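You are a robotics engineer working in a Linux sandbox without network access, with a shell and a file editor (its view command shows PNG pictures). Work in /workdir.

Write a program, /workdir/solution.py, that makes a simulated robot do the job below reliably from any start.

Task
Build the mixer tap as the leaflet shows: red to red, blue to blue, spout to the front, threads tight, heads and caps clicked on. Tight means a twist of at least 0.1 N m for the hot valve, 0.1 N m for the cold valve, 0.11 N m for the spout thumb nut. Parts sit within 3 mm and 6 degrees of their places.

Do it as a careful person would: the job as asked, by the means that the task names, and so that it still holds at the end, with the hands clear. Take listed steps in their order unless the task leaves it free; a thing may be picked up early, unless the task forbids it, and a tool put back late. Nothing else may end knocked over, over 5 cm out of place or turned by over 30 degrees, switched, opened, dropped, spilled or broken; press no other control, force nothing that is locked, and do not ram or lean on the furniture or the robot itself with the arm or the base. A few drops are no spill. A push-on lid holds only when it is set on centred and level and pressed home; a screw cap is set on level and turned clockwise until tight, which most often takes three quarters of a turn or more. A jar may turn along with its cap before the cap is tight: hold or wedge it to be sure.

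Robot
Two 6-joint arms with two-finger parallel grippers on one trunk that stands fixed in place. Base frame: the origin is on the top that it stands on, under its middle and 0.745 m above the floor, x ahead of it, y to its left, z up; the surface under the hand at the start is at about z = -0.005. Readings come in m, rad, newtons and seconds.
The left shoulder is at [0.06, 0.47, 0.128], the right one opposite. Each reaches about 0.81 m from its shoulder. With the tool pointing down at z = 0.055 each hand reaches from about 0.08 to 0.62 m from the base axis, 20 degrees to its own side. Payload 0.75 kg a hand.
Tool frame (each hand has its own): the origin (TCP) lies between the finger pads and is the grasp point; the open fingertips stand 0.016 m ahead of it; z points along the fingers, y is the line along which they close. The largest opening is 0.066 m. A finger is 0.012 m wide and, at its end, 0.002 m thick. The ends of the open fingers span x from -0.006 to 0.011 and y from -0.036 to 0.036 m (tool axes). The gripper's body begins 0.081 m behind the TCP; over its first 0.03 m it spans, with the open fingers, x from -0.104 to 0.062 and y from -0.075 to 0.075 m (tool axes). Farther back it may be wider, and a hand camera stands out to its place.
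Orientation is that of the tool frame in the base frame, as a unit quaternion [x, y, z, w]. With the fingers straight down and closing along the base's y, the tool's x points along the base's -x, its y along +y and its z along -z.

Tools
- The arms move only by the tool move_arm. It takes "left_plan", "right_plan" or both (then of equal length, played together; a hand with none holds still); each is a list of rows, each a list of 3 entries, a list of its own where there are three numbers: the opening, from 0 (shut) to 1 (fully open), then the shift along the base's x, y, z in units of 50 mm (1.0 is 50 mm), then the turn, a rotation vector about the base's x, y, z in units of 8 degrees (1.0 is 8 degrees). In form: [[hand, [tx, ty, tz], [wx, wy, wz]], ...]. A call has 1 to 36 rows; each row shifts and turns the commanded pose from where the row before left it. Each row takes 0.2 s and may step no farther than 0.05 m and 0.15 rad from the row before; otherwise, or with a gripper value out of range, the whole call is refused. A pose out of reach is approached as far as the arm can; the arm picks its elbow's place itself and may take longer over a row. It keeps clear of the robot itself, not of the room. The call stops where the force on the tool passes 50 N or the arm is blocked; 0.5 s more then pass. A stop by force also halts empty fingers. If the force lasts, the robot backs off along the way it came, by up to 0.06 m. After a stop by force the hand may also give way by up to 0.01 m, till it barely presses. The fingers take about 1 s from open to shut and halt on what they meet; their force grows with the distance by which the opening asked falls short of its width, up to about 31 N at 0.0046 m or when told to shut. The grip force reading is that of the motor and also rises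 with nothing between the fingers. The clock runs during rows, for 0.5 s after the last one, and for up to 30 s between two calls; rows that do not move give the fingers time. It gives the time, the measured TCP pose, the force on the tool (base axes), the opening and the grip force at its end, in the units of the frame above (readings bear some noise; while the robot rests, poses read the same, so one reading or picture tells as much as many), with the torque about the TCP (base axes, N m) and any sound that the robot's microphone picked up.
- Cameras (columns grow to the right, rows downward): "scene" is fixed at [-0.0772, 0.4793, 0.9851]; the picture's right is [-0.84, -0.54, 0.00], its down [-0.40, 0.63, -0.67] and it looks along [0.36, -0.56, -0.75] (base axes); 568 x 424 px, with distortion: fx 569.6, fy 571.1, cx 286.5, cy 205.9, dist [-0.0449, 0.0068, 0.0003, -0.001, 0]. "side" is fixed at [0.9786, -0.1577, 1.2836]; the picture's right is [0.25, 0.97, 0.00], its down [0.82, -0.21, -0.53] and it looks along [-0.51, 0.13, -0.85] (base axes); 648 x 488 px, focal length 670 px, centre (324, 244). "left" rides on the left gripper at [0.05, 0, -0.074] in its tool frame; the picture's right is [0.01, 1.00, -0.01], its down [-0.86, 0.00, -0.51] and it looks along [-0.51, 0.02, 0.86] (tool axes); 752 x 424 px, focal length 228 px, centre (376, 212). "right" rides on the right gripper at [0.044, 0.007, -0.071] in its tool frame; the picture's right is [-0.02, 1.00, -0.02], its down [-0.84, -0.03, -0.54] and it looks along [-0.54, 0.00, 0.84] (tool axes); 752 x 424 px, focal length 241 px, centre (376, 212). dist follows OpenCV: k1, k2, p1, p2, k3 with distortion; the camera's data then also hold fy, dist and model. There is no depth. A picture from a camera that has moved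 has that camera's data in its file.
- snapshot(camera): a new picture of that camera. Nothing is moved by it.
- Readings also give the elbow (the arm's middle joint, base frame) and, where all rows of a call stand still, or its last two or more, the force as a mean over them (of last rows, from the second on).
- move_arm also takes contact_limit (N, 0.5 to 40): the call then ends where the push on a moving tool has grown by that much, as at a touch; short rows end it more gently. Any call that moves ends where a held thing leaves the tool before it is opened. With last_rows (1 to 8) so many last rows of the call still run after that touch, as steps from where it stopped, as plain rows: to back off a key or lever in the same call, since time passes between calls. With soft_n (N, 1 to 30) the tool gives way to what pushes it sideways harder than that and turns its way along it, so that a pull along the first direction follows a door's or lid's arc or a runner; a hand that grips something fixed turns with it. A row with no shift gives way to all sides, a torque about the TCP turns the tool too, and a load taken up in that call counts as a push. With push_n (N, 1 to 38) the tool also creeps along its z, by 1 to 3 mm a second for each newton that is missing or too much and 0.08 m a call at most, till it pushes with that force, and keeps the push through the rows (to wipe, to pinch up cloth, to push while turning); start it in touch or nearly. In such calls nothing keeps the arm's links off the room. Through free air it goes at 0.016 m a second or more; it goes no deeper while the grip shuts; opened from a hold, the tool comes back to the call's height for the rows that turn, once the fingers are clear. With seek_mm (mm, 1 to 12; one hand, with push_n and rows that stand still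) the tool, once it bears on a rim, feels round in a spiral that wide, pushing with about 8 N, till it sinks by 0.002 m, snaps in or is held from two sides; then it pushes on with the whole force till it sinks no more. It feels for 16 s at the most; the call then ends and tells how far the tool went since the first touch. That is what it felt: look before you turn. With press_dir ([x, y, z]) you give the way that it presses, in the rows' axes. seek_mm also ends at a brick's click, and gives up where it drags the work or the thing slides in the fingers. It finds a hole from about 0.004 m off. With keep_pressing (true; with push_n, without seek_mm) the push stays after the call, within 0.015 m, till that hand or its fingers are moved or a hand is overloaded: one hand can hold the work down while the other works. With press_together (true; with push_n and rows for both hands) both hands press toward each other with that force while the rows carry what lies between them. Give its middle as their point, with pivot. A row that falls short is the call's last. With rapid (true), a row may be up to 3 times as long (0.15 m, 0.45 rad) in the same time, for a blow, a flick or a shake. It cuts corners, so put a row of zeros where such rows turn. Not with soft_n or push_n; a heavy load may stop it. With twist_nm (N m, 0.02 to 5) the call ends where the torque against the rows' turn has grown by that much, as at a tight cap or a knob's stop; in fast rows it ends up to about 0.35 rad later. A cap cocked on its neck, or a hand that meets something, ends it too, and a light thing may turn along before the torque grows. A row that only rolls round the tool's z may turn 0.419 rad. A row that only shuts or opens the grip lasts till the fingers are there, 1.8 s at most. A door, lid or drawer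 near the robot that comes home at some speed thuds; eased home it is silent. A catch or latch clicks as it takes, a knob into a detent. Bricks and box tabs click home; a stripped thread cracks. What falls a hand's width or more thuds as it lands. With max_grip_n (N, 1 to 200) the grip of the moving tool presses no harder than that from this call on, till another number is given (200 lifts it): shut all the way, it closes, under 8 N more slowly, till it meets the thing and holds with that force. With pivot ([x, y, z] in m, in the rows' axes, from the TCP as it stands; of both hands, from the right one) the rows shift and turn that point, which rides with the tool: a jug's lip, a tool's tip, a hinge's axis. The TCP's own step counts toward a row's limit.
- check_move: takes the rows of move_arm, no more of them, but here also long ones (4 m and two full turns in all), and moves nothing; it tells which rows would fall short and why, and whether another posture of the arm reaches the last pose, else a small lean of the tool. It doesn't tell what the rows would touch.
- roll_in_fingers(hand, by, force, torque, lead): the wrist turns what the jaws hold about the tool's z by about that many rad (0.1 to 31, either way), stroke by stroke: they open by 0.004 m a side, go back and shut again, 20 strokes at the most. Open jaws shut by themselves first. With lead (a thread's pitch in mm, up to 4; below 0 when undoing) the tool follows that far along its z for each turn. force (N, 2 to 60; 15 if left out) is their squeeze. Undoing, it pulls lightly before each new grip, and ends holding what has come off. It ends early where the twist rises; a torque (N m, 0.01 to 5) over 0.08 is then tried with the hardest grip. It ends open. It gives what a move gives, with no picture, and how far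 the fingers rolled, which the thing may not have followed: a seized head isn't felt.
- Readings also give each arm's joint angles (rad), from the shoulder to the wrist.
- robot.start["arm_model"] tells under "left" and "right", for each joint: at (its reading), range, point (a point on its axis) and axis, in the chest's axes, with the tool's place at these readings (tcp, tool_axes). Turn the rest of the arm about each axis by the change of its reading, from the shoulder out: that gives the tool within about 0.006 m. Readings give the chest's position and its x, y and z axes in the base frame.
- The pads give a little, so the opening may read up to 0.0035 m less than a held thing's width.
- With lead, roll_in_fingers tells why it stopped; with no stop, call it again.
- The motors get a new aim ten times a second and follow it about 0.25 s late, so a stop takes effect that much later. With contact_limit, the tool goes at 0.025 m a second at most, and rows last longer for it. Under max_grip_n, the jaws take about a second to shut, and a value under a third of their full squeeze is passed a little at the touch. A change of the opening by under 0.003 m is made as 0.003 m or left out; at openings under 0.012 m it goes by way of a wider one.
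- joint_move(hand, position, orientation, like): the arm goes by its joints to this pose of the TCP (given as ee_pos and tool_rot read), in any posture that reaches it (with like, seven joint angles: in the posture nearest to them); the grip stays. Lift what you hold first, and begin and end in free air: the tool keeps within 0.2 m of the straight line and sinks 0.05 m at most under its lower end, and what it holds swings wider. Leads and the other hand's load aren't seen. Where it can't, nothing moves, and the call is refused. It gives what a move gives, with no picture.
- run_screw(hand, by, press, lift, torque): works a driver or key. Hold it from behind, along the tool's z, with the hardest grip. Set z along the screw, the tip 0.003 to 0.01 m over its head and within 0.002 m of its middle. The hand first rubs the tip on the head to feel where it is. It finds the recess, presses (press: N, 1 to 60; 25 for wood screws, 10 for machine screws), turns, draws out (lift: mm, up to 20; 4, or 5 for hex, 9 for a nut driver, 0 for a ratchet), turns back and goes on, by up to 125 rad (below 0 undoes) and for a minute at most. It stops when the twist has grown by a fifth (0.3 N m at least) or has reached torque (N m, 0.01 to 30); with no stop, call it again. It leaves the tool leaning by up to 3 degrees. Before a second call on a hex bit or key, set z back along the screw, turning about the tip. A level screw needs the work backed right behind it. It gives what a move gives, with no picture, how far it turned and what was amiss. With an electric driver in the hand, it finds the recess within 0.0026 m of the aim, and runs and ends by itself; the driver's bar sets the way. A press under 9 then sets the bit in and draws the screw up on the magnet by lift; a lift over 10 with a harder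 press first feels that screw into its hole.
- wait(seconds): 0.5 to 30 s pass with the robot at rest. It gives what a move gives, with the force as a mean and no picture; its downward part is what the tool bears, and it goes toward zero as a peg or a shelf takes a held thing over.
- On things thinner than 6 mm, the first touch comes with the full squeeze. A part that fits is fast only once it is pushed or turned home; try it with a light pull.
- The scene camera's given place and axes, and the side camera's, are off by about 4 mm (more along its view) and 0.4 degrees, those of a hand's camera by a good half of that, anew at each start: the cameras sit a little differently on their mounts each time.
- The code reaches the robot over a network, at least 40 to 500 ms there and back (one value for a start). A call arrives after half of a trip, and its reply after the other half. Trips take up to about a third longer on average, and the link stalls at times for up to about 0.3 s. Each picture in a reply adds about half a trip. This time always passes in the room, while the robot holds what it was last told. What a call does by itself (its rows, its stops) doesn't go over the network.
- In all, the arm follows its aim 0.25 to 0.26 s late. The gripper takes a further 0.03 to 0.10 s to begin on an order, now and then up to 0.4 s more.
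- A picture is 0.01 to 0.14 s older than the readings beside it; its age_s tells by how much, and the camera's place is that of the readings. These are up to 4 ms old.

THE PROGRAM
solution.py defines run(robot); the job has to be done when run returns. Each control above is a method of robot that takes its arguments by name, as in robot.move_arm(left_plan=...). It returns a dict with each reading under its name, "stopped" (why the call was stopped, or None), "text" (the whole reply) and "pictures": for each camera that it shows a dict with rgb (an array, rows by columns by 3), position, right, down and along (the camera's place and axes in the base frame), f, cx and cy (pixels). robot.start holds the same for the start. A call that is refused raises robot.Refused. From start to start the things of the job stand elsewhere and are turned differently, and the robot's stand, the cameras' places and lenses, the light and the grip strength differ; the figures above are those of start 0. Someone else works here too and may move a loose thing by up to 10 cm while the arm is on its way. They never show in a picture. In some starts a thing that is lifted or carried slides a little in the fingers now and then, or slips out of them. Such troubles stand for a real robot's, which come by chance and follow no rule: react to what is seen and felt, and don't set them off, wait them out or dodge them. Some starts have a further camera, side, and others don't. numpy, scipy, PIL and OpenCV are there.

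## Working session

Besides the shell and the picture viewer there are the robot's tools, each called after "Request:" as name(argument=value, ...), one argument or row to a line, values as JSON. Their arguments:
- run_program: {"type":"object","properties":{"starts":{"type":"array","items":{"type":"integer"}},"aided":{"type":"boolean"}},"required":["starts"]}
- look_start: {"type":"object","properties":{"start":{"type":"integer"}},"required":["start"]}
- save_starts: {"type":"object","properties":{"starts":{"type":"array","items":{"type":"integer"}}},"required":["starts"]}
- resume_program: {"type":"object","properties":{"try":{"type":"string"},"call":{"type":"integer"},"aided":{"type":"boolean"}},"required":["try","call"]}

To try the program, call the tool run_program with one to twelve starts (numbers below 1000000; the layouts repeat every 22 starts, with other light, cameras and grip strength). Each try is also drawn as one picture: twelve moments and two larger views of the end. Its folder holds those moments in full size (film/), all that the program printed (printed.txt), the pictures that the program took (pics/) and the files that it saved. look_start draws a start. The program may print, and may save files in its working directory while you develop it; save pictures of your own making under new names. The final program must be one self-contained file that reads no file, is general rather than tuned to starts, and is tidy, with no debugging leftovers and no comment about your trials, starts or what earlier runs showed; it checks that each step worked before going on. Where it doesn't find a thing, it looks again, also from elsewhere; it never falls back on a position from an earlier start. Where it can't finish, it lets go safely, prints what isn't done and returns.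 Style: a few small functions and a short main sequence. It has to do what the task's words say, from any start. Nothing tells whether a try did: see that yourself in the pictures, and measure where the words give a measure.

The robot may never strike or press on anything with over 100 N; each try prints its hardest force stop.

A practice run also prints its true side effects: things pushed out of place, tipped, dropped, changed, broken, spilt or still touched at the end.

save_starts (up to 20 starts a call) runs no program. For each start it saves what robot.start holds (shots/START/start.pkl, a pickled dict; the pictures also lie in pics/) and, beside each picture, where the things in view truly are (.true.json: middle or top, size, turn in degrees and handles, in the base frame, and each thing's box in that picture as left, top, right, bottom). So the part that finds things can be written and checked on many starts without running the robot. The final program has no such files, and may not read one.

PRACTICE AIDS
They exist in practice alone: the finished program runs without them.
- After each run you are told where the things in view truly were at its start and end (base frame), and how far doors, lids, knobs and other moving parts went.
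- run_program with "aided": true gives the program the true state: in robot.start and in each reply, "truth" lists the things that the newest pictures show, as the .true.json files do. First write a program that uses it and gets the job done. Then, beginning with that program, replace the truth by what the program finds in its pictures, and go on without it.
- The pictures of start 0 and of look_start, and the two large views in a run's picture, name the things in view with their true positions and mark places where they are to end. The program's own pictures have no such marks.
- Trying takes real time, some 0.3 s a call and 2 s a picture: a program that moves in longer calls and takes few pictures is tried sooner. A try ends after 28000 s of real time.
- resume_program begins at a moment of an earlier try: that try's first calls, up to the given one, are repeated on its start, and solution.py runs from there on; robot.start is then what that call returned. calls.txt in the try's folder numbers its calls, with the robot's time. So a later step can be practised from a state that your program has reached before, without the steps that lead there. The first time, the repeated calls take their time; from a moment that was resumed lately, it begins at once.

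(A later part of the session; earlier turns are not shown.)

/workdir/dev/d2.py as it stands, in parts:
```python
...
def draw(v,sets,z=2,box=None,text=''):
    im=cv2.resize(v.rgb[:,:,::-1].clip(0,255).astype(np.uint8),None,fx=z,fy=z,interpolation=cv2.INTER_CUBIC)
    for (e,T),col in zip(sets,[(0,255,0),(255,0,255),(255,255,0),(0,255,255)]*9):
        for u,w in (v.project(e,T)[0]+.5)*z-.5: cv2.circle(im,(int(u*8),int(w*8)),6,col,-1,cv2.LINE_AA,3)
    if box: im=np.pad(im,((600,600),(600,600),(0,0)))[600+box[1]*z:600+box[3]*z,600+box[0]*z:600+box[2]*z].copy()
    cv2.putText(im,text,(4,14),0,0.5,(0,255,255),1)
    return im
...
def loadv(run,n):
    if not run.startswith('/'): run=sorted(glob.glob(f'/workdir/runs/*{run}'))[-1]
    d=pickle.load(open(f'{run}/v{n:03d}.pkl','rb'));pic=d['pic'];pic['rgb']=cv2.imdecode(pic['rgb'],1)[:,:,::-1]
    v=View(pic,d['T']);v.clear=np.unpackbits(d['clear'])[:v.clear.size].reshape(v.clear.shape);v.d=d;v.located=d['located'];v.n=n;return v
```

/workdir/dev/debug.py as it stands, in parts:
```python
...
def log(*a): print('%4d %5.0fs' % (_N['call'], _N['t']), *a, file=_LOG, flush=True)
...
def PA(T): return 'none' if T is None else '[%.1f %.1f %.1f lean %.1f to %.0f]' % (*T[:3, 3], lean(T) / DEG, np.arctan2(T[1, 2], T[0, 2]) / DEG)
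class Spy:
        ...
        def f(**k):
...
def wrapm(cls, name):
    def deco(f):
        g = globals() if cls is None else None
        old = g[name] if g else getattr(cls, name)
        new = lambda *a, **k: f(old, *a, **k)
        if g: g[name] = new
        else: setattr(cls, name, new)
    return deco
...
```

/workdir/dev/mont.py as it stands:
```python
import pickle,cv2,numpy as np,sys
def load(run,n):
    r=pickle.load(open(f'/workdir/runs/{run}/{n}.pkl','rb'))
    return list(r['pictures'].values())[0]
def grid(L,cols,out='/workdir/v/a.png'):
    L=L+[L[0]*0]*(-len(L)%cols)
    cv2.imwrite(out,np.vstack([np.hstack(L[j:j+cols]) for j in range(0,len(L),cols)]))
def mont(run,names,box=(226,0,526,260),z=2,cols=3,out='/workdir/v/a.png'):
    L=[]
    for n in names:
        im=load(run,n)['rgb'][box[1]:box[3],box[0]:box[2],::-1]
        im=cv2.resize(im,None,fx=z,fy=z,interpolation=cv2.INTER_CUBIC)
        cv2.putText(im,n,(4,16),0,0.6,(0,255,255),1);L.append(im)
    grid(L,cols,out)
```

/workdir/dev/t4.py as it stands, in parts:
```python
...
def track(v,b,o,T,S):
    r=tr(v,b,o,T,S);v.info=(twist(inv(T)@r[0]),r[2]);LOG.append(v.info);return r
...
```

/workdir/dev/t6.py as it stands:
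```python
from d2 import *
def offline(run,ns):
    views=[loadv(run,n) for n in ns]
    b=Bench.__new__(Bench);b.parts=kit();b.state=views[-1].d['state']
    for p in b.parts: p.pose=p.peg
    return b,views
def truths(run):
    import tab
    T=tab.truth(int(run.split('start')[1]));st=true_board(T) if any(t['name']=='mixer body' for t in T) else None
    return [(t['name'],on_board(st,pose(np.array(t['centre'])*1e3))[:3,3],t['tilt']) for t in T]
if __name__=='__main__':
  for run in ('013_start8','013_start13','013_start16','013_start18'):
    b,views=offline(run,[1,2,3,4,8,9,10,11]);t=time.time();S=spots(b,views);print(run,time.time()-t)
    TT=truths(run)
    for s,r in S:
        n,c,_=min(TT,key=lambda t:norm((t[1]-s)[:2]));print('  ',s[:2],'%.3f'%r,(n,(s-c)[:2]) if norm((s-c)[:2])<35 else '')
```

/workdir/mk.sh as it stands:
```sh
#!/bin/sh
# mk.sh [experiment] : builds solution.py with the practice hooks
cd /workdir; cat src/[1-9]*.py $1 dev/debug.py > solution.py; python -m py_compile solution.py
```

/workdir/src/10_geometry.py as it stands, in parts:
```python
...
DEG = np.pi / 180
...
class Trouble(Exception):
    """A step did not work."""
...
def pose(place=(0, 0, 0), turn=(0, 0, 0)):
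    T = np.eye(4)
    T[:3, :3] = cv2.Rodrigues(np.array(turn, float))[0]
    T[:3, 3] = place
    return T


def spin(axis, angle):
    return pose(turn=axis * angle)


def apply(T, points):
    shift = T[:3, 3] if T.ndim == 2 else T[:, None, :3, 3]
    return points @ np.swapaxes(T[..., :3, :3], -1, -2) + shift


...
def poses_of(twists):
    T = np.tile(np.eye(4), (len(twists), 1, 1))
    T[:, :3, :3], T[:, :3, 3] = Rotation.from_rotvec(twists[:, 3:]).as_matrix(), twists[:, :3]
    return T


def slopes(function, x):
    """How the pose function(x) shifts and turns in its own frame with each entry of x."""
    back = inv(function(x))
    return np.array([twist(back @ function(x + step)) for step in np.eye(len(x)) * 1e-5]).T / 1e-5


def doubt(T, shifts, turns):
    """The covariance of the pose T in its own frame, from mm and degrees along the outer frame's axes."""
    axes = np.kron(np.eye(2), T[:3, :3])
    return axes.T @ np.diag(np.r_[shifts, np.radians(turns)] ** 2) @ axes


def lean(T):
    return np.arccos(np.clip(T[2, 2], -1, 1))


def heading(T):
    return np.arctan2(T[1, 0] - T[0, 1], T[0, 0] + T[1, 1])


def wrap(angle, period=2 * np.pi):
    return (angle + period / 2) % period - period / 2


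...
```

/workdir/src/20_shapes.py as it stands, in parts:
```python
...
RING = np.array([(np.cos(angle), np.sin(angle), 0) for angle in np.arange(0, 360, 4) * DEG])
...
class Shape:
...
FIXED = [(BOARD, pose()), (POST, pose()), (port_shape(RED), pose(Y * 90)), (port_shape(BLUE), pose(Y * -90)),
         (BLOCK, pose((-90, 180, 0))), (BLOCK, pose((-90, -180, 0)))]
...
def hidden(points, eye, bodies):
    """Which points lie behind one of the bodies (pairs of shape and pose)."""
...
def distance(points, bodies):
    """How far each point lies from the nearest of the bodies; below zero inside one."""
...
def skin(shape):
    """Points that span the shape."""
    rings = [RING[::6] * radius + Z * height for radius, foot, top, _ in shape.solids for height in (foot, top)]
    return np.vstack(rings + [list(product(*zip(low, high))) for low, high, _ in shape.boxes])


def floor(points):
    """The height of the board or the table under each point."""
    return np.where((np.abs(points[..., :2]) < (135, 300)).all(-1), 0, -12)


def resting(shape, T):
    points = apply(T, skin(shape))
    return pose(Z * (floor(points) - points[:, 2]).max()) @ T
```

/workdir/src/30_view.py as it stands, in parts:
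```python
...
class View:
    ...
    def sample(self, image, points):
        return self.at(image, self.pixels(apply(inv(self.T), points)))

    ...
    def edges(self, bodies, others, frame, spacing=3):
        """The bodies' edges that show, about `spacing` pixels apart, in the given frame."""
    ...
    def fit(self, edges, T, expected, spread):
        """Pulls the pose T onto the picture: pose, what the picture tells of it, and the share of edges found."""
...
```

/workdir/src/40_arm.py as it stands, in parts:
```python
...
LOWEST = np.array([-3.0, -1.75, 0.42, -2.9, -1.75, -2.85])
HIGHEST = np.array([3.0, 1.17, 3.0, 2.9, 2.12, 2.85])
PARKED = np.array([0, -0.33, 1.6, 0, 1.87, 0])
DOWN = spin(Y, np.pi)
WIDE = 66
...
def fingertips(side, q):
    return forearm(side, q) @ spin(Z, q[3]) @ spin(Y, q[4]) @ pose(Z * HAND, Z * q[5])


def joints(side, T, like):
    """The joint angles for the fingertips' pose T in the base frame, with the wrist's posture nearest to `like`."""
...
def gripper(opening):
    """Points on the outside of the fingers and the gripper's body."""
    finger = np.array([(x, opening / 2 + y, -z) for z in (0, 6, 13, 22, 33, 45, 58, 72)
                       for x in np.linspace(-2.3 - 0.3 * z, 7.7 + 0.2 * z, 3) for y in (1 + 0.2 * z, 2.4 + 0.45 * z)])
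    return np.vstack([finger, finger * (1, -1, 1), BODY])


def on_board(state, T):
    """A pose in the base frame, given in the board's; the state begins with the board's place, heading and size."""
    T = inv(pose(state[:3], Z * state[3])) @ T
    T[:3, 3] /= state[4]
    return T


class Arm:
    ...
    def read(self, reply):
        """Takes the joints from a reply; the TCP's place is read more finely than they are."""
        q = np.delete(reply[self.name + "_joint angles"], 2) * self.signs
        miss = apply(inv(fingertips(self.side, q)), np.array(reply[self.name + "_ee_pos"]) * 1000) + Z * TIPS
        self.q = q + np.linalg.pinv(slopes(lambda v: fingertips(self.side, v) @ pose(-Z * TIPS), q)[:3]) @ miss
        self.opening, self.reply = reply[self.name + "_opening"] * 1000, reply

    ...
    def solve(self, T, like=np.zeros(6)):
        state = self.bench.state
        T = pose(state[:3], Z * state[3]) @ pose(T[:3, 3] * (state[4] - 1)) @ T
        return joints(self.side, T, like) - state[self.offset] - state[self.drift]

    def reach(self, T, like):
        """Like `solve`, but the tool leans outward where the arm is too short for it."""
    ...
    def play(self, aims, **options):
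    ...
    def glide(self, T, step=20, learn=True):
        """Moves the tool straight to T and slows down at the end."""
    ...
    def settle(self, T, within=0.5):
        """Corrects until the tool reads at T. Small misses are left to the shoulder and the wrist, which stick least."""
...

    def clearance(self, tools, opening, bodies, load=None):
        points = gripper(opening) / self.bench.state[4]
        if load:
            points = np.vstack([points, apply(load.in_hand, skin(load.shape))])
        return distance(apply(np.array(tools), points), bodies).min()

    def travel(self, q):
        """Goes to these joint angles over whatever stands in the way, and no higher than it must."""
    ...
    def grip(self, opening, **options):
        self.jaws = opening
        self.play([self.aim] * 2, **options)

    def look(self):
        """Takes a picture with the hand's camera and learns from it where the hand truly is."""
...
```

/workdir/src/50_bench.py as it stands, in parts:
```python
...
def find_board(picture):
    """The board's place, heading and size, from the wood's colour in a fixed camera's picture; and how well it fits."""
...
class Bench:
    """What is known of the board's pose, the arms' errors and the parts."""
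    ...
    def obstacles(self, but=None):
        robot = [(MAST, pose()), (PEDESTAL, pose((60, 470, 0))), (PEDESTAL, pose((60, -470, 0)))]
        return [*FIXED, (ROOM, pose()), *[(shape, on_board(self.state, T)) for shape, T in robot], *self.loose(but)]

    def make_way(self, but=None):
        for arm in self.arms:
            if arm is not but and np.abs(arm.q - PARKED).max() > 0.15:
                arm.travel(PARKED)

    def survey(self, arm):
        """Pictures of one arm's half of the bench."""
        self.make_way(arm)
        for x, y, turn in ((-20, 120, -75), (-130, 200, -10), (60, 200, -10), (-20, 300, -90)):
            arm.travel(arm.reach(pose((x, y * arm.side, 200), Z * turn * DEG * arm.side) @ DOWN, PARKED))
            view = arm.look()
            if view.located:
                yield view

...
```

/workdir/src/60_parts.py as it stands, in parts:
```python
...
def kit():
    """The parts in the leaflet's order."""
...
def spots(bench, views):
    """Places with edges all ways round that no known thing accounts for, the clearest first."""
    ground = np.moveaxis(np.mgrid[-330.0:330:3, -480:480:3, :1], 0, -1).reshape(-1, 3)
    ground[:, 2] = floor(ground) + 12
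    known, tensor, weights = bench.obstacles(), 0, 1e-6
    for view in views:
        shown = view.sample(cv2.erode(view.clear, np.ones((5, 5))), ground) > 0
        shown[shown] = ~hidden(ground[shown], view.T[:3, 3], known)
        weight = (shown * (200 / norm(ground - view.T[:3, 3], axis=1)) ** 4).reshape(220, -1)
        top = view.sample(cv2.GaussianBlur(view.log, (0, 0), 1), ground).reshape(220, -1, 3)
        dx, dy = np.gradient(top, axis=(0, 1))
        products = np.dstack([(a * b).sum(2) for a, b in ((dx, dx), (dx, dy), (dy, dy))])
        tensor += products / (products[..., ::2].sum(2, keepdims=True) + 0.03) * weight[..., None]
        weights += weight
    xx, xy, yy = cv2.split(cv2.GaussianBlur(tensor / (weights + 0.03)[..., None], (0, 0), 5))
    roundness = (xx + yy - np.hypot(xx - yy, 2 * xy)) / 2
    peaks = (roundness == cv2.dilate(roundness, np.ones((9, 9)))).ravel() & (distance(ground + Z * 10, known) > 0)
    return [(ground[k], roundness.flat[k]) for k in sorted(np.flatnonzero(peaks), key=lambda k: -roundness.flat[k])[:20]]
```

```bash
cd /workdir && python - <<'E'
s=open('src/60_parts.py').read()
s=s.replace('''.ravel() & (distance(ground + Z * 10, known) > 0)
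    return [(ground[k], roundness.flat[k]) for k in sorted(np.flatnonzero(peaks), key=lambda k: -roundness.flat[k])[:20]]
''',''' & (roundness > 0.07)
    peaks = np.flatnonzero(peaks.ravel() & (distance(ground, known) > 1))
    return ground[peaks[np.argsort(-roundness.flat[peaks])[:16]]]


def nearest_views(views, place, known):
    """The views that show the ground round this place, the best first."""
    def worth(view):
        points = place + RING[::6] * 18
        shown = view.sample(view.clear, points) & ~hidden(points, view.T[:3, 3], known)
        return (shown.mean() - 0.5) / norm(view.T[:3, 3] - place) ** 2

    return sorted((view for view in views if worth(view) > 0), key=worth, reverse=True)


def guesses(shape, place, turns, views, known):
    """The few resting poses round a place that the views bear out best."""
    grid = np.moveaxis(np.mgrid[-24:25:2.5, -24:25:2.5, :1], 0, -1).reshape(-1, 3)
    found = []
    for turn in turns:
        middle = resting(shape, pose(place) @ turn @ pose(-skin(shape).mean(0)))
        poses = resting(shape, poses_of(np.c_[grid, 0 * grid]) @ middle)
        scores = sum(view.scores(view.edges([(shape, middle)], [], middle), poses, 2) for view in views)
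        found.append((scores.max(), poses[scores.argmax()]))
    return [T for _, T in sorted(found, key=lambda guess: -guess[0])[:4]]


def refine(shape, T, spread, views, known):
    """The pose near T that fits all the views, and how well it does."""
    for view in views[::-1]:
        found, information, quality = view.track([(shape, T)], known, T, spread)
        if quality > 0.4:
            T, spread = found, inv(inv(spread) + information) + doubt(T, (0.7, 0.7, 0.7), (1, 1, 1))
    return np.mean([view.scores(view.edges([(shape, T)], known, T), T[None], 1)[0] for view in views]), T


def identify(bench, part, places, views, turns):
    """The best pose for the part at any of the places, and how well it fits."""
    known, found = bench.obstacles(), [(0, None)]
    for place in places[distance(places, known) > 1]:
        near = nearest_views(views, place, known)[:3]
        patch = place + np.moveaxis(np.mgrid[-28:29, -28:29, :1], 0, -1)
        if near and (not part.colour or sum((view.sample(view.log, patch) @ part.colour > 0.35).sum() for view in near) > 20):
            found += [refine(part.shape, T, doubt(T, (2, 2, 2), [2 + 8 * (len(turns) > 1)] * 3), near, known)
                      for T in guesses(part.shape, place, turns, near[:2], known)]
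    return sorted(found, key=lambda fit: -fit[0])
''')
open('src/60_parts.py','w').write(s)
s=open('src/20_shapes.py').read()
s=s.replace('''    points = apply(T, skin(shape))
    return pose(Z * (floor(points) - points[:, 2]).max()) @ T
''','''    """The pose (or poses) T, let down till the shape touches the floor."""
    points, T = apply(T, skin(shape)), T.copy()
    T[..., 2, 3] += (floor(points) - points[..., 2]).max(-1)
    return T
''')
open('src/20_shapes.py','w').write(s)
E
cd dev && cat > t7.py <<'E'
from t6 import *
for run in sys.argv[1:]:
    b,views=offline(run,[1,2,3,4,8,9,10,11]);t=time.time();S=spots(b,views);print(run,time.time()-t)
    TT=truths(run)
    for p in sorted(b.parts,key=lambda p:(not p.colour,len(p.rests),-p.width)):
        if p.pose is not None: continue
        t=time.time();F=identify(b,p,S,views,p.rests);p.pose=F[0][1]
        c=apply(p.pose,Z*skin(p.shape)[:,2].max()/2);n,c0,tl=min(TT,key=lambda t:norm((t[1]-c)[:2]))
        print('  %-12s %.1fs'%(p.name,time.time()-t),np.array([f[0] for f in F[:7]]),n,c-c0,'lean %.0f/%d'%(lean(p.pose)/DEG,tl))
    grid([draw(v,[(v.edges([(p.shape,p.pose)],b.obstacles(p),p.pose),p.pose) for p in b.parts],1) for v in views],2)
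E
python t7.py 013_start8 013_start13 013_start16 013_start18
```

```text
013_start8 2.3698222637176514
  hot head     0.7s [0.76 0.19 0.18 0.  ] hot tap head [-0.25  0.5   0.59] lean 0/0
  cold head    0.6s [0.64 0.2  0.11 0.  ] cold tap head [-1.5   1.79 -0.56] lean 0/0
  hot cap      0.3s [0.56 0.26 0.  ] hot index cap [ 0.37 -0.24  1.05] lean 0/0
  cold cap     0.4s [0.67 0.1  0.  ] cold index cap [-0.81  0.17  0.59] lean 0/0
  hot valve    2.6s [0.38 0.27 0.25 0.25 0.14 0.14 0.11] hot valve [-0.26  2.83 -0.06] lean 106/105
  cold valve   1.5s [0.22 0.17 0.16 0.14 0.  ] cold valve [ 1.33  0.26 -0.36] lean 91/90
  hot shroud   0.8s [0.89 0.77 0.33 0.27 0.24 0.21 0.2 ] valve shroud [ 0.08 -0.25 -0.26] lean 1/0
  cold shroud  0.7s [0.77 0.33 0.27 0.24 0.21 0.2  0.19] valve shroud [-1.12  0.5  -0.2 ] lean 0/0
  thumb nut    0.5s [0.49 0.36 0.23 0.19 0.16 0.15 0.14] hot index cap [ 0.94 -6.37  2.23] lean 0/0
013_start13 2.4969897270202637
  hot head     0.6s [0.86 0.25 0.17 0.  ] hot tap head [-1.26  0.21  0.57] lean 0/0
  cold head    0.4s [0.61 0.26 0.19 0.  ] cold tap head [-0.23 -1.37 -0.11] lean 1/0
  hot cap      0.3s [0.51 0.2  0.  ] hot index cap [ 0.34  0.83 -0.13] lean 0/0
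  cold cap     0.3s [0.61 0.2  0.  ] cold index cap [-0.34  0.69 -0.  ] lean 0/0
  hot valve    2.8s [0.48 0.45 0.36 0.31 0.11 0.1  0.09] hot valve [1.36 1.86 0.83] lean 105/105
  cold valve   2.8s [0.33 0.14 0.13 0.13 0.12 0.12 0.1 ] cold valve [-1.08 -1.62 -0.34] lean 97/97
  hot shroud   0.7s [0.73 0.65 0.33 0.29 0.24 0.23 0.23] valve shroud [ 1.98  0.36 -0.82] lean 0/0
  cold shroud  0.5s [0.65 0.33 0.29 0.24 0.23 0.23 0.15] valve shroud [ 1.12 -0.75 -0.51] lean 1/0
  thumb nut    0.4s [0.53 0.41 0.29 0.17 0.15 0.14 0.11] spout thumb nut [-0.18 -3.88 -5.34] lean 2/39
013_start16 2.253481149673462
  hot head     0.5s [0.78 0.17 0.16 0.  ] hot tap head [ 0.54 -0.22  0.83] lean 0/0
  cold head    0.4s [0.85 0.24 0.17 0.  ] cold tap head [ 1.27 -0.36  1.43] lean 1/0
  hot cap      0.3s [0.57 0.26 0.  ] hot index cap [-0.23  0.08  0.09] lean 0/0
  cold cap     0.3s [0.63 0.1  0.  ] cold index cap [-1.12 -0.34  0.02] lean 0/0
  hot valve    1.5s [0.37 0.37 0.32 0.23 0.  ] hot valve [-1.69  0.93 -1.11] lean 65/62
  cold valve   1.7s [0.36 0.36 0.34 0.17 0.  ] cold valve [ 0.54 -1.18  0.28] lean 104/104
  hot shroud   0.8s [0.83 0.63 0.37 0.31 0.31 0.21 0.18] valve shroud [-0.33  1.32  0.93] lean 0/0
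  cold shroud  0.7s [0.64 0.37 0.31 0.31 0.21 0.18 0.18] valve shroud [-0.67  1.26  0.17] lean 0/0
  thumb nut    0.4s [0.58 0.33 0.26 0.21 0.2  0.17 0.14] spout thumb nut [ 2.22 -1.51  0.59] lean 1/0
013_start18 2.3385415077209473
  hot head     0.5s [0.72 0.19 0.17 0.  ] hot tap head [-0.18 -0.31  0.43] lean 1/0
  cold head    0.4s [0.65 0.19 0.18 0.  ] cold tap head [-0.23 -0.53 -0.09] lean 1/0
  hot cap      0.3s [0.61 0.15 0.  ] hot index cap [0.29 0.39 0.69] lean 1/0
  cold cap     0.3s [0.67 0.   0.  ] cold index cap [-0.6   0.16  0.79] lean 0/0
  hot valve    2.9s [0.35 0.24 0.23 0.14 0.11 0.1  0.08] hot valve [0.85 0.34 0.4 ] lean 90/90
  cold valve   1.6s [0.23 0.21 0.19 0.12 0.  ] cold valve [0.34 0.01 0.26] lean 104/104
  hot shroud   0.7s [0.84 0.76 0.41 0.26 0.24 0.2  0.16] valve shroud [1.34 0.57 0.04] lean 1/0
  cold shroud  0.5s [0.76 0.42 0.26 0.24 0.21 0.16 0.13] valve shroud [ 0.69  0.69 -0.06] lean 1/0
  thumb nut    0.4s [0.76 0.33 0.28 0.14 0.12 0.12 0.  ] spout thumb nut [ 0.41 -1.   -1.07] lean 1/0
```

```bash
cd /workdir && python - <<'E'
s=open('src/60_parts.py').read()
s=s.replace('''    return sorted(found, key=lambda fit: -fit[0])
''','''    return max((fit for fit in found if fit[1] is None or distance(apply(fit[1], skin(part.shape)), known).min() > -4),
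               key=lambda fit: fit[0])


def take_stock(bench):
    """Looks over the whole bench and finds the parts that lie about."""
    views = [view for arm in bench.arms for view in bench.survey(arm)]
    for part in bench.parts:
        part.pose = part.peg
    places = spots(bench, views)
    for part in sorted(bench.parts, key=lambda part: (not part.colour, len(part.rests), -part.width)):
        if part.pose is None:
            part.pose = identify(bench, part, places, views, part.rests)[1]
''')
open('src/60_parts.py','w').write(s)
s=open('src/50_bench.py').read()
s=s.replace("(60, 200, -10)","(115, 200, -15)")
open('src/50_bench.py','w').write(s)
s=open('src/40_arm.py').read()
s=s.replace('''    def clearance(self''','''    def nudge(self, shift, rows=2, **options):
        """Shifts the aim (board's axes) without turning it, which the joints follow most smoothly."""
        shift, T = apply(spin(Z, self.bench.state[3]), shift), fingertips(self.side, self.aim)
        self.play([joints(self.side, pose(shift * (row + 1) / rows) @ T, self.aim) for row in range(rows)], **options)

    def creep(self, goal, step=2, steer=True, give=7):
        """Goes down to the point `goal` in short steps, unless it is held up; tells how far above it the tool stays."""
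        across, side, pressed = spin(Z, self.q[0] - self.bench.state[3])[:3, 1], 0, 0
        while pressed < give and (miss := goal - self.tool()[:3, 3])[2] < -0.4:
            shift = np.r_[(0.65 * steer * miss[:2]).clip(-2, 2), max(miss[2], -step)]
            if steer and abs(miss @ across) > 0.35:
                slack = np.sign(miss @ across) * 0.8 * self.lag[6] - (self.aim - self.q + self.lag[:6])[0]
                shift += across * slack * (slack * (miss @ across) > 0) * norm(slopes(self.tool, self.q)[:3, 0])
            self.nudge(shift)
            pressed = max(0, pressed + self.tool()[2, 3] - (goal - miss + shift)[2])
        return self.tool()[2, 3] - goal[2]

    def clearance(self''').replace("across, side, pressed = spin(Z, self.q[0] - self.bench.state[3])[:3, 1], 0, 0","across, pressed = spin(Z, self.q[0] - self.bench.state[3])[:3, 1], 0")
open('src/40_arm.py','w').write(s)
E
cat > src/70_work.py <<'E'
# ---------------------------------------------------------------- handling the parts

def awkwardness(arm, T, rise, opening, bodies):
    """How badly the tool's pose T suits the arm, which comes down to it by `rise`; and the joint angles for it."""
    costs = []
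    for roll in (-1.5, 1.5):
        q = arm.solve(T, PARKED + np.eye(6)[3] * roll)
        both = np.array([q, arm.solve(pose(Z * rise) @ T, q)])
        beyond = np.maximum(LOWEST + (0, 0, 0.1, 0, 0, 0) - both, both - HIGHEST).clip(0).sum()
        costs.append((150 * beyond + 30 * (0.5 - np.abs(both[:, 4])).clip(0).max() + 0.15 * (q[3] ** 2 + q[5] ** 2), q))
    cost, q = min(costs, key=lambda pair: pair[0])
    if cost < 40:
        points = gripper(opening) / arm.bench.state[4]
        cost += 0.3 * np.exp(-distance(apply(T, points), bodies) / (1.5 - 0.03 * points[:, 2])).clip(0, 100).sum()
    return cost + 30 * T[2, 1] ** 2 + (lean(T @ arm.mount @ DOWN) / (55 * DEG)) ** 2, q


def stance(arm, part, T, in_hand, rise):
    """The best of the tool's poses round the axis of the part at T: its cost and joint angles."""
    bodies = arm.bench.obstacles(part)
    return min((awkwardness(arm, T @ spin(Z, turn * DEG) @ inv(in_hand), rise, part.width + 12, bodies)
                for turn in ([0] if part.shape.boxes else range(0, 360, 15))), key=lambda pair: pair[0])


def levelled(T):
    """The same pose of a round part, with its y axis level."""
    return T @ spin(Z, np.arctan2(T[2, 1], T[2, 0])) if lean(T) > 10 * DEG else pose(T[:3, 3], Z * heading(T))


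def plan(bench, part):
    """The arm and the grasp that serve best both to pick the part up and to fit it."""
    options = []
    for arm, tilt, turn in product(bench.arms, range(-100, 101, 10), range(0, 360, 15) if part.shape.boxes else [0]):
        in_hand = pose((2.5, 0, -part.depth), Y * tilt * DEG) @ DOWN @ pose(-Z * part.hold, Z * turn * DEG)
        if abs(abs(tilt) - lean(part.pose) / DEG) < 55 and distance(gripper(part.width), [(Shape(boxes=part.shape.boxes), in_hand)]).min() > 3:
            (first, q), (second, _) = (stance(arm, part, levelled(part.pose), in_hand, 30),
                                       stance(arm, part, part.seat, in_hand, part.rise + 10))
            options.append((first + second + 0.03 * abs(tilt), arm, in_hand, q))
    return min(options, key=lambda option: option[0])


def facing(T, like):
    """The pose T of a round part, spun about its axis to be most like another."""
    return T @ spin(Z, heading(inv(T) @ like))


def sight(arm, part, shifts, turns):
    """Looks at a part that lies about, and corrects its pose."""
    view, T = arm.look(), part.pose
    found, _, quality = view.track([(part.shape, T)], arm.bench.obstacles(part), T, doubt(T, shifts, turns))
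    if quality < 0.3:
        raise Trouble("it is not where it was")
    part.pose = found


def pick(arm, part, in_hand, q):
    def grasp():
        T = levelled(part.pose)
        turn = heading(inv(T) @ planned @ in_hand) * (not part.shape.boxes)
        return T @ spin(Z, turn - wrap(turn, np.pi) * (lean(T) > DEG)) @ inv(in_hand)

    planned, loose = arm.tool(q), 1 + 4 * (lean(part.pose) > 10 * DEG)
    arm.bench.make_way(arm)
    arm.jaws = WIDE
    arm.travel(arm.reach(pose(Z * 15) @ planned @ pose(-Z * 35), q))
    sight(arm, part, (3, 3, 1), [loose] * 3)
    arm.jaws = min(WIDE, part.width + 14)
    arm.glide(pose(Z * 14) @ grasp())
    sight(arm, part, (1.5, 1.5, 0.7), [loose / 2] * 3)
    arm.settle(pose(Z * 10) @ grasp(), 1.5)
    arm.creep(grasp()[:3, 3], 3)
    arm.grip(0, max_grip_n=part.squeeze)
    part.in_hand, arm.load = inv(arm.tool()) @ facing(part.pose, arm.tool() @ in_hand), part
    part.in_hand[1, 3] -= apply(part.in_hand, Z * part.hold)[1]
    arm.glide(pose(Z * 35) @ arm.tool(), 8)
    part.pose = None


def inspect(arm, part, shift, turn):
    """Looks how the part sits in the fingers."""
    view, tool = arm.look(), arm.tool()
    T = tool @ part.in_hand @ pose(Z * part.hold)
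    found, _, quality = view.track([(part.shape, tool @ part.in_hand)], [], T,
                                   doubt(part.in_hand, (shift, 0.4, shift), (turn / 2, turn, turn / 2)))
    if quality < 0.3:
        raise Trouble("it left the fingers")
    part.in_hand = inv(tool) @ found @ pose(-Z * part.hold)


def place(arm, part):
    def over(height):
        seat = part.seat if part.shape.boxes else facing(part.seat, planned @ part.in_hand)
        return pose(Z * height) @ seat @ inv(part.in_hand)

    def down_to(height):
        return part.seat[:3, 3] + Z * height - arm.tool()[:3, :3] @ part.in_hand[:3, 3]

    inspect(arm, part, 1, 3)
    q = stance(arm, part, part.seat, part.in_hand, part.rise + 10)[1]
    planned = arm.tool(q)
    arm.travel(arm.reach(over(part.rise + 35), q))
    inspect(arm, part, 1, 2)
    arm.glide(over(part.rise + 14))
    arm.settle(over(part.rise + 10), 1.5)
    arm.creep(down_to(part.rise + 6))
    inspect(arm, part, 0.5, 1)
    arm.creep(down_to(part.rise), 1.5)
    return arm.creep(down_to(0), 4, steer=False)


def let_go(arm, part):
    part.pose, arm.load = arm.tool() @ part.in_hand, None
    arm.grip(min(WIDE, arm.opening + 16))
    arm.glide(pose(Z * 20) @ arm.tool() @ pose(-Z * 20), learn=False)


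E
cat >> dev/debug.py <<'E'
def true_board(truth):
    b=[t for t in truth if t['name']=='mixer body'][0];s=b['size'][0]/.2338
    return np.array([b['centre'][0]*1e3,b['centre'][1]*1e3,b['centre'][2]*1e3-75.2*s,(b['yaw']+90)*DEG,s])
def tell(word):
    T = _TRUTH.get('t') or []
    if any(t['name'] == 'mixer body' for t in T): _TRUTH['b'] = true_board(T)
    for t in T:
        if t['name'].endswith(word) and 'b' in _TRUTH:
            c = on_board(_TRUTH['b'], pose(np.array(t['centre']) * 1e3))[:3, 3]
            log('  TRUE', t['name'], c, 'foot %.1f' % (c[2] - t['size'][2] * 500 / _TRUTH['b'][4]), 'tilt', t['tilt'], 'yaw', t['yaw'], {k: v for k, v in t.items() if k not in ('name', 'centre', 'size', 'yaw', 'tilt', 'foot_top_z', 'box')})
@wrapm(View, 'track')
def _(old, v, *a):
    r = old(v, *a); _TRUTH['q'] = r[2]; return r
@wrapm(None, 'plan')
def _(old, b, p):
    t = time.time(); r = old(b, p); log('PLAN', p.name, PA(p.pose), 'cost %.1f' % r[0], r[1].name, 'hand', PA(DOWN @ r[2]), 'q', r[3], '%.1fs' % (time.time() - t)); return r
@wrapm(None, 'sight')
def _(old, a, p, *r):
    T = p.pose
    try: return old(a, p, *r)
    finally: log('  sight', PA(T), '->', PA(p.pose), 'q %.2f' % _TRUTH['q'])
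@wrapm(None, 'inspect')
def _(old, a, p, *r):
    T = p.in_hand
    try: return old(a, p, *r)
    finally:
        log('  inspect', PA(DOWN @ T), '->', PA(DOWN @ p.in_hand), 'q %.2f' % _TRUTH['q'], 'open %.1f' % a.opening, 'at', PA(a.tool() @ p.in_hand))
        f = 'v%03d.pkl' % _N['pic']; d = pickle.load(open(f, 'rb')); d['poses'][a.bench.parts.index(p)] = a.tool() @ p.in_hand; pickle.dump(d, open(f, 'wb'))
_TRAIL = []
@wrapm(Arm, 'nudge')
def _(old, a, *r, **k):
    old(a, *r, **k); _TRAIL.append(a.tool()[:3, 3])
@wrapm(Arm, 'creep')
def _(old, a, g, *r, **k):
    _TRAIL[:] = [a.tool()[:3, 3]]; x = old(a, g, *r, **k); log('  creep', ' | '.join('%.1f %.1f %.1f' % tuple(p - g) for p in _TRAIL)); return x
@wrapm(Arm, 'grip')
def _(old, a, *r, **k):
    old(a, *r, **k); log('  grip', '%.1f' % r[0], k, '-> %.1f' % a.opening, a.reply[a.name + '_gripper_force'], 'tool', a.tool()[:3, 3], 'scale %.3f' % a.bench.state[4])
E
cat > dev/x3.py <<'E'
def run(robot):
    bench = Bench(robot, kit())
    bench.state[:5] = find_board(robot.start['pictures']['scene'])[1]
    take_stock(bench)
    for p in bench.parts: log(p.name, PA(p.pose))
    for part in bench.parts[:4]:
        try:
            _, arm, in_hand, q = plan(bench, part)
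            pick(arm, part, in_hand, q)
            log('LEFT', place(arm, part)); inspect(arm, part, 1, 2); tell(part.name.split()[-1])
            let_go(arm, part); arm.look(); tell(part.name.split()[-1])
        except Trouble as e:
            log('TROUBLE', e); tell(part.name.split()[-1]); arm.grip(WIDE); arm.load = None
E
./mk.sh dev/x3.py
```

```text
(no output)
```

Request:
run_program(
  starts=[5,7],
  aided=true,
)

```text
start 5: the program ran to its end; ended at 227 s after 170 calls; force stops 0; side effects: none; picture: runs/016_start5/film.png
truly, at the start (base frame, m): valve seal middle [0.244, 0.048, 0.021], turned -101.0 degrees; valve shroud middle [0.365, 0.117, 0.022], turned -178.0 degrees; valve seal middle [0.248, -0.145, 0.021], turned -97.0 degrees; valve shroud middle [0.303, -0.197, 0.022], turned -98.0 degrees; spout bearing middle [0.299, -0.303, 0.021], turned -107.0 degrees; swivel spout middle [0.439, -0.05, 0.041], turned 1.0 degrees; hot valve middle [0.292, 0.113, 0.023], turned 12.0 degrees; hot tap head middle [0.418, 0.15, 0.027], turned 61.0 degrees; hot index cap middle [0.266, -0.013, 0.018], turned -164.0 degrees; cold valve middle [0.464, -0.392, 0.012], turned -127.0 degrees; cold tap head middle [0.425, -0.206, 0.027], turned -119.0 degrees; cold index cap middle [0.246, -0.08, 0.018], turned -11.0 degrees; spout thumb nut middle [0.377, -0.291, 0.02], turned 49.0 degrees; mixer body middle [0.342, -0.047, 0.084], turned -89.0 degrees
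truly, at the end (base frame, m): valve seal middle [0.244, 0.048, 0.021], turned -101.0 degrees; valve shroud middle [0.365, 0.117, 0.022], turned -178.0 degrees; valve seal middle [0.248, -0.146, 0.021], turned -97.0 degrees; valve shroud middle [0.303, -0.197, 0.022], turned -98.0 degrees; spout bearing middle [0.299, -0.303, 0.021], turned -107.0 degrees; swivel spout middle [0.439, -0.05, 0.041], turned 1.0 degrees; hot valve middle [0.341, 0.04, 0.125], turned -133.0 degrees; hot tap head middle [0.418, 0.15, 0.027], turned 61.0 degrees; hot index cap middle [0.266, -0.013, 0.018], turned -164.0 degrees; cold valve middle [0.345, -0.135, 0.125], turned -57.0 degrees; cold tap head middle [0.425, -0.206, 0.027], turned -119.0 degrees; cold index cap middle [0.246, -0.08, 0.018], turned -11.0 degrees; spout thumb nut middle [0.377, -0.291, 0.02], turned 49.0 degrees; mixer body middle [0.343, -0.047, 0.084], turned -89.0 degrees; mixer tap board middle [0.342, -0.047, 0.022], turned -89.0 degrees; mixer tap leaflet middle [0.599, -0.007, 0.132], turned -89.0 degrees

start 7: the program ran to its end; ended at 181 s after 124 calls; force stops 0; side effects: mixer body is still touched; picture: runs/016_start7/film.png
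truly, at the start (base frame, m): valve seal middle [0.154, 0.077, 0.02], turned 84.0 degrees; valve shroud middle [0.201, 0.145, 0.021], turned -114.0 degrees; valve seal middle [0.172, -0.127, 0.02], turned 112.0 degrees; valve shroud middle [0.272, -0.23, 0.021], turned 82.0 degrees; spout bearing middle [0.238, -0.288, 0.021], turned -83.0 degrees; swivel spout middle [0.368, -0.013, 0.041], turned 5.0 degrees; hot valve middle [0.222, 0.222, 0.023], turned 13.0 degrees; hot tap head middle [0.35, -0.195, 0.026], turned 125.0 degrees; hot index cap middle [0.175, -0.03, 0.017], turned -138.0 degrees; cold valve middle [0.296, -0.314, 0.023], turned -130.0 degrees; cold tap head middle [0.363, 0.137, 0.026], turned -89.0 degrees; cold index cap middle [0.161, 0.007, 0.017], turned -50.0 degrees; spout thumb nut middle [0.159, -0.263, 0.019], turned 17.0 degrees; mixer body middle [0.266, -0.017, 0.087], turned -85.0 degrees; mixer tap leaflet middle [0.521, -0.021, 0.13], turned -86.0 degrees; mixer tap board middle [0.266, -0.017, 0.021], turned -85.0 degrees
truly, at the end (base frame, m): valve seal middle [0.155, 0.076, 0.02], turned 84.0 degrees; valve shroud middle [0.201, 0.145, 0.021], turned -114.0 degrees; valve seal middle [0.173, -0.127, 0.02], turned 112.0 degrees; valve shroud middle [0.272, -0.23, 0.021], turned 82.0 degrees; spout bearing middle [0.238, -0.288, 0.021], turned -83.0 degrees; swivel spout middle [0.368, -0.013, 0.041], turned 5.0 degrees; hot valve middle [0.258, 0.075, 0.131], turned 35.0 degrees; hot tap head middle [0.35, -0.195, 0.026], turned 125.0 degrees; hot index cap middle [0.175, -0.03, 0.017], turned -138.0 degrees; cold valve middle [0.296, -0.314, 0.023], turned -129.0 degrees; cold tap head middle [0.363, 0.138, 0.026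], turned -89.0 degrees; cold index cap middle [0.161, 0.007, 0.017], turned -50.0 degrees; spout thumb nut middle [0.159, -0.263, 0.019], turned 17.0 degrees; mixer body middle [0.266, -0.017, 0.087], turned -85.0 degrees; mixer tap board middle [0.266, -0.017, 0.021], turned -85.0 degrees; mixer tap leaflet middle [0.521, -0.021, 0.13], turned -86.0 degrees
```

```bash
cd /workdir && cut -c1-260 runs/016_start5/log.txt | tail -n +20; cat > dev/s.py <<'E'
from d2 import *
# s.py run zoom box views... : model overlay
run=sys.argv[1];z=int(sys.argv[2]);box={'f':(0,0,752,424),'c':(256,60,496,300),'w':(196,20,556,340),'n':(296,110,456,270)}[sys.argv[3][0]]
L=[];K=kit()
for a in sys.argv[4:]:
    if ':' in a: run,a=a.split(':')
    v=loadv(run,int(a));B=[(p.shape,T) for p,T in zip(K,v.d['poses']) if T is not None]
    sets=[(v.edges(FIXED,B,pose(),5),pose())]+([(v.edges(B,FIXED,pose(),5),pose())] if B else [])
    L.append(draw(v,[] if sys.argv[3][1:] else sets,z,box,a))
grid(L,max(1,1510//L[0].shape[1]))
E
```

```text
  30    37s spout [100.0 64.0 0.0 lean 0.0 to 0]
  30    37s thumb nut [30.6 -253.1 -0.8 lean 0.7 to -133]
  30    37s PLAN hot seal [-100.0 100.0 8.0 lean 0.0 to 0] cost 0.9 left hand [-2.2 0.0 -0.5 lean 10.0 to 180] q [-1.2  0.6  1.3  0.1  1.3  0.3] 2.0s
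  35    55s   look 9 left q 0.67 [-1.2 -0.9 1.0 | -0.2 -0.0 0.0] tool [-98.6  90.5  59.4]
  35    55s   sight [-100.0 100.0 8.0 lean 0.0 to 0] -> [-100.2 100.0 8.1 lean 0.1 to 132] q 0.94
  37    57s   look 10 left q 0.80 [0.2 0.1 0.1 | -0.1 -0.0 0.0] tool [-100.4   96.9   22.4]
  37    57s   sight [-100.2 100.0 8.1 lean 0.1 to 132] -> [-100.5 100.1 8.3 lean 0.2 to 113] q 0.86
  41    63s   settle 4 [-0.   1.1 -4. ] -> [ 0.8 -1.   1.4] [-0.3 -0.3 -0.1]
  44    66s   creep -0.8 1.0 8.6 | -0.6 0.6 8.6 | 0.0 -1.0 8.0 | 1.1 -2.4 7.9
  45    70s   grip 0.0 {'max_grip_n': 4} -> 0.3 0.1 tool [-97.5  94.6  16.3] scale 0.968
  47    72s   look 11 left q 0.73 [-0.0 -0.1 0.2 | -0.0 0.0 0.0] tool [-97.8  95.5  50. ]
  47    72s   inspect [-4.1 -0.0 -8.8 lean 9.3 to 179] -> [-4.1 -0.0 -8.8 lean 9.3 to 179] q 0.26 open 0.3 at [-97.7 101.0 42.0 lean 0.0 to -98]
  47    72s TROUBLE it left the fingers
  47    72s   TRUE valve seal [-99.2  99.6  10.3] foot 8.3 tilt 0 yaw -101.0 {}
  47    72s   TRUE valve seal [-98.6 -99.2  10.3] foot 8.3 tilt 0 yaw -97.0 {}
  48    74s   grip 66.0 {} -> 65.5 0.1 tool [-97.5  95.6  50.6] scale 0.968
  48    74s PLAN cold seal [-100.0 -100.0 8.0 lean 0.0 to 0] cost 0.9 right hand [-1.8 0.0 -0.4 lean 20.0 to 180] q [ 1.1  0.4  1.7 -0.1  1.4 -0.6] 1.7s
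  54    85s   look 12 right q 0.66 [0.2 0.2 0.0 | 0.1 -0.0 -0.0] tool [-103.5  -86.8   55.6]
  54    85s   sight [-100.0 -100.0 8.0 lean 0.0 to 0] -> [-99.6 -99.7 8.5 lean 0.1 to 109] q 0.91
  56    87s   look 13 right q 0.70 [0.0 -0.1 0.4 | 0.1 0.0 0.0] tool [-99.7 -97.6  23.1]
  56    87s   sight [-99.6 -99.7 8.5 lean 0.1 to 109] -> [-99.7 -99.7 8.7 lean 0.1 to 109] q 0.96
  57    89s   settle 1 [-0.5 -0.4 -4.7] -> [0.2 0.3 0.3] [ 0.3 -0.2  0.2]
  61    93s   creep -0.2 -0.3 9.7 | -0.3 -0.2 6.5 | 0.4 0.9 4.4 | 0.3 1.4 1.5 | 0.3 1.0 -0.2
  62    95s   grip 0.0 {'max_grip_n': 4} -> 36.2 3.9 tool [-100.4  -97.8    7.3] scale 0.968
  63    98s    ! move_arm stopped in row 6 (right hand): the held thing left the tool; the commanded pose is now the measured one ['stopped in row 6 (right hand): the held thing left the tool; the commanded pose is now the measured one']
  64    98s   look 14 right q 0.66 [0.3 0.2 0.1 | -0.0 -0.1 -0.0] tool [-100.6  -98.6   36.1]
  64    98s   inspect [-2.4 -0.0 0.6 lean 19.8 to 179] -> [-1.7 0.0 0.7 lean 20.0 to 179] q 0.40 open 8.8 at [-100.3 -99.9 37.4 lean 1.0 to 59]
  68   103s   look 15 right q 0.74 [0.1 -0.0 0.7 | -0.0 -0.0 0.0] tool [  1.2 -87.5 142.7]
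  68   103s   inspect [-1.7 0.0 0.7 lean 20.0 to 179] -> [-2.4 0.0 0.5 lean 19.9 to 179] q 0.34 open 0.0 at [0.2 -89.3 143.9 lean 1.5 to -128]
  70   107s   settle 1 [-1.6 -0.5 -8. ] -> [ 0.3  0.6 -1.6] [ 0.1 -0.6  0.3]
  74   111s   creep -0.3 -0.6 5.6 | -0.1 -0.6 4.4 | -0.2 -0.4 2.7 | 0.1 -0.6 0.4 | 0.2 -0.5 -0.1
  75   111s   look 16 right q 0.66 [-0.2 -0.2 0.3 | -0.0 -0.1 0.0] tool [  0.8 -88.1 101.9]
  75   111s   inspect [-2.4 0.0 0.5 lean 19.9 to 179] -> [-1.7 -0.3 0.7 lean 19.9 to 179] q 0.33 open 0.0 at [0.4 -89.4 103.2 lean 0.7 to 30]
  79   115s   creep 0.4 0.6 5.9 | 0.6 0.6 4.5 | 0.3 -0.1 2.5 | 0.7 0.5 2.1 | 0.0 -0.4 -0.7
  80   116s   creep 0.0 -0.4 2.3 | 0.0 -0.1 0.0
  80   116s LEFT 0.049671491816383195
  81   116s   look 17 right q 0.64 [0.1 -0.1 -0.3 | 0.0 -0.0 -0.0] tool [  0.3 -88.6  92.8]
  81   116s   inspect [-1.7 -0.3 0.7 lean 19.9 to 179] -> [-0.9 -0.4 0.4 lean 19.8 to 179] q 0.65 open 0.0 at [0.3 -89.4 93.5 lean 0.9 to 32]
  81   116s   TRUE valve seal [-99.2  99.6  10.3] foot 8.3 tilt 0 yaw -101.0 {}
  81   116s   TRUE valve seal [ -99.6 -100.2   10.3] foot 8.3 tilt 0 yaw -97.0 {}
  82   122s   grip 16.0 {} -> 11.2 0.0 tool [  0.4 -89.4  94.1] scale 0.968
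  84   124s   look 18 right q 0.73 [-0.1 -0.0 0.2 | -0.1 -0.0 0.0] tool [  4.1 -84.1 133. ]
  84   124s   TRUE valve seal [-99.2  99.6  10.3] foot 8.3 tilt 0 yaw -101.0 {}
  84   124s   TRUE valve seal [ -99.6 -100.2   10.3] foot 8.3 tilt 0 yaw -97.0 {}
  84   124s PLAN hot valve [-54.6 139.0 20.7 lean 104.9 to 77] cost 6.9 left hand [21.1 0.0 1.8 lean 80.0 to 180] q [-0.9  0.3  2.  -0.5  0.7  1.3] 1.4s
  89   132s   look 19 left q 0.72 [-0.2 0.3 0.3 | -0.1 -0.1 0.0] tool [-47.9 171.1  58.1]
  89   132s   sight [-54.6 139.0 20.7 lean 104.9 to 77] -> [-54.3 139.8 21.6 lean 106.2 to 77] q 0.50
  91   134s   look 20 left q 0.55 [-0.4 -0.0 0.3 | 0.0 0.0 0.1] tool [-50.5 157.   26.2]
  91   134s   sight [-54.3 139.8 21.6 lean 106.2 to 77] -> [-54.1 139.6 21.3 lean 104.8 to 77] q 0.44
  92   136s   settle 1 [ 0.5  0.6 -5.4] -> [ 0.2 -0.6  0.5] [ 0.1 -0.   0.3]
  98   142s   creep -0.2 0.6 9.5 | 0.5 0.5 7.2 | 1.1 0.3 3.7 | 1.1 -1.3 3.0 | 2.4 -2.6 1.5 | 2.3 -2.2 0.6 | 2.5 -2.5 -0.7
  99   143s   grip 0.0 {'max_grip_n': 30} -> 28.0 32.8 tool [-50.  157.1   7.6] scale 0.968
 101   146s   look 21 left q 0.67 [-0.1 -0.2 0.1 | 0.0 -0.0 0.1] tool [-50.4 158.3  38.7]
 101   146s   inspect [22.1 -0.0 4.8 lean 80.0 to 180] -> [21.2 0.3 1.3 lean 74.8 to -180] q 0.36 open 28.0 at [-54.2 139.9 48.6 lean 99.2 to 78]
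 106   154s   look 22 left q 0.64 [-0.5 1.0 1.6 | -0.2 -0.2 -0.0] tool [  5.4  90.9 151.1]
 106   154s   inspect [21.2 0.3 1.3 lean 74.8 to -180] -> [22.0 -0.1 3.4 lean 77.7 to -180] q 0.56 open 28.0 at [-3.6 88.8 130.9 lean 3.5 to 6]
 110   160s   settle 3 [ 0.2  0.1 -3.1] -> [-0.1  0.2  2.1] [-0.1  0.8 -0.1]
 112   162s   creep -0.2 -0.2 2.0 | -0.0 -0.4 1.9 | -0.1 0.6 0.2
 113   162s   look 23 left q 0.64 [-0.4 0.1 -0.4 | -0.1 0.0 -0.2] tool [  8.1  92.5 123.5]
 113   162s   inspect [22.0 -0.1 3.4 lean 77.7 to -180] -> [21.9 -0.1 3.6 lean 77.7 to 180] q 0.59 open 28.0 at [-0.1 90.5 102.9 lean 1.0 to -18]
 118   167s   creep -0.1 0.5 5.4 | -0.0 0.5 5.9 | 0.1 0.4 5.8 | 0.1 0.2 5.6 | 0.1 0.1 5.6 | -0.2 -0.3 5.5
 124   172s   creep -0.1 -0.6 19.5 | 0.2 -1.0 18.4 | 0.4 -0.9 15.1 | 0.2 -0.8 11.3 | -0.2 -1.0 6.5 | -0.6 -1.1 6.3 | -0.7 -1.1 6.3
 124   172s LEFT 6.298402172392613
 125   172s   look 24 left q 0.59 [0.1 -0.7 -0.8 | -0.1 0.1 -0.1] tool [  7.6  92.  108.9]
 125   172s   inspect [21.9 -0.1 3.6 lean 77.7 to 180] -> [20.9 -0.4 4.2 lean 78.4 to 179] q 0.34 open 28.0 at [-0.9 89.9 89.4 lean 1.1 to 11]
 125   172s   TRUE hot valve [ -0.5  89.6 117.4] foot 87.6 tilt 0 yaw -133.0 {}
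 125   172s   TRUE cold valve [ 118.4 -357.5    1. ] foot -28.8 tilt 105 yaw -127.0 {}
 126   174s   grip 44.0 {} -> 44.0 0.1 tool [  8.9  92.  101.6] scale 0.968
 128   176s   look 25 left q 0.67 [0.0 -0.1 0.3 | -0.0 -0.1 0.0] tool [ -9.5  86.9 127.2]
 128   176s   TRUE hot valve [ -0.5  89.6 117.4] foot 87.6 tilt 0 yaw -133.0 {}
 128   176s   TRUE cold valve [ 118.4 -357.5    1. ] foot -28.8 tilt 105 yaw -127.0 {}
 128   176s PLAN cold valve [91.3 -352.3 8.9 lean 104.6 to -15] cost 5.8 right hand [20.1 0.0 -2.2 lean 70.0 to 180] q [ 0.1  0.8  1.2  0.3  1.8 -2.8] 1.3s
 137   190s   look 26 right q 0.80 [0.5 -7.9 -1.4 | -0.1 0.0 0.1] tool [ 125.9 -360.5   49.5]
 137   190s   sight [91.3 -352.3 8.9 lean 104.6 to -15] -> [88.7 -350.1 9.8 lean 95.9 to -14] q 0.41
 139   192s   look 27 right q 0.85 [0.8 -2.7 1.2 | -0.2 0.2 0.1] tool [ 107.5 -354.3   13.6]
 139   192s   sight [88.7 -350.1 9.8 lean 95.9 to -14] -> [88.7 -350.2 10.0 lean 95.5 to -14] q 0.38
 139   192s   settle 0 [-0.3 -0.6 -0.2] -> [-0.3 -0.6 -0.2] [-0.1  0.3 -0.4]
 144   197s   creep 0.3 0.6 10.2 | -0.4 0.6 8.6 | -0.1 0.7 7.4 | 1.0 0.6 6.9 | 0.8 0.2 4.4 | -0.2 -0.6 2.6
 145   199s   grip 0.0 {'max_grip_n': 30} -> 28.0 32.9 tool [ 107.  -355.9    5.9] scale 0.971
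 147   201s   look 28 right q 0.90 [0.1 0.1 -0.1 | 0.0 -0.1 -0.0] tool [ 106.5 -356.5   39.9]
 147   201s   inspect [19.0 0.1 -4.3 lean 70.4 to -180] -> [21.0 0.3 -0.5 lean 75.5 to -180] q 0.45 open 28.0 at [87.9 -352.1 48.4 lean 100.8 to -14]
 152   210s   look 29 right q 0.50 [1.0 -1.1 0.2 | 0.0 0.2 -0.1] tool [  4.5 -89.9 150.1]
 152   210s   inspect [21.0 0.3 -0.5 lean 75.5 to -180] -> [21.2 0.0 -0.2 lean 76.0 to 180] q 0.44 open 28.0 at [-0.1 -87.1 129.6 lean 1.3 to -60]
 154   213s   settle 1 [ 0.9  0.7 -1.8] -> [ 0.7  0.4 -1.3] [0.3 0.1 0.4]
 156   215s   creep -0.8 -0.5 5.3 | -0.7 0.1 2.3 | -0.2 0.3 0.2
 157   215s   look 30 right q 0.56 [0.0 -0.9 -0.9 | -0.1 -0.1 0.1] tool [  4.1 -92.  123.6]
 157   215s   inspect [21.2 0.0 -0.2 lean 76.0 to 180] -> [21.3 -0.1 0.3 lean 76.4 to 180] q 0.56 open 28.0 at [-0.8 -89.4 103.0 lean 0.9 to 12]
 162   220s   creep -0.8 0.6 5.5 | -0.7 0.9 4.4 | 0.2 0.9 2.7 | 0.1 0.5 1.4 | 0.3 0.3 0.7 | 0.3 -0.3 -0.5
 166   224s   creep 0.3 -0.2 13.5 | 0.3 -0.2 10.4 | 0.0 0.1 5.8 | -0.3 0.0 5.7 | -0.2 0.0 5.7
 166   224s LEFT 5.655595613025184
 167   224s   look 31 right q 0.63 [0.2 -0.3 -0.1 | -0.0 0.0 0.0] tool [  4.4 -92.5 109.4]
 167   224s   inspect [21.3 -0.1 0.3 lean 76.4 to 180] -> [21.6 -0.2 0.0 lean 76.0 to 180] q 0.55 open 28.0 at [0.1 -89.8 88.4 lean 0.5 to -178]
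 167   224s   TRUE hot valve [ -0.5  89.6 117.4] foot 87.6 tilt 0 yaw -133.0 {}
 167   224s   TRUE cold valve [  0.5 -90.7 117.4] foot 87.6 tilt 0 yaw -57.0 {}
 168   225s   grip 44.0 {} -> 44.0 0.0 tool [  5.4 -91.1 101.8] scale 0.971
 170   227s   look 32 right q 0.59 [0.0 -0.0 0.1 | 0.0 0.0 -0.1] tool [-11.5 -80.6 126.2]
 170   227s   TRUE hot valve [ -0.5  89.6 117.4] foot 87.6 tilt 0 yaw -133.0 {}
 170   227s   TRUE cold valve [  0.5 -90.7 117.4] foot 87.6 tilt 0 yaw -57.0 {}
 170   227s END real 248 s, cpu 23 s
```

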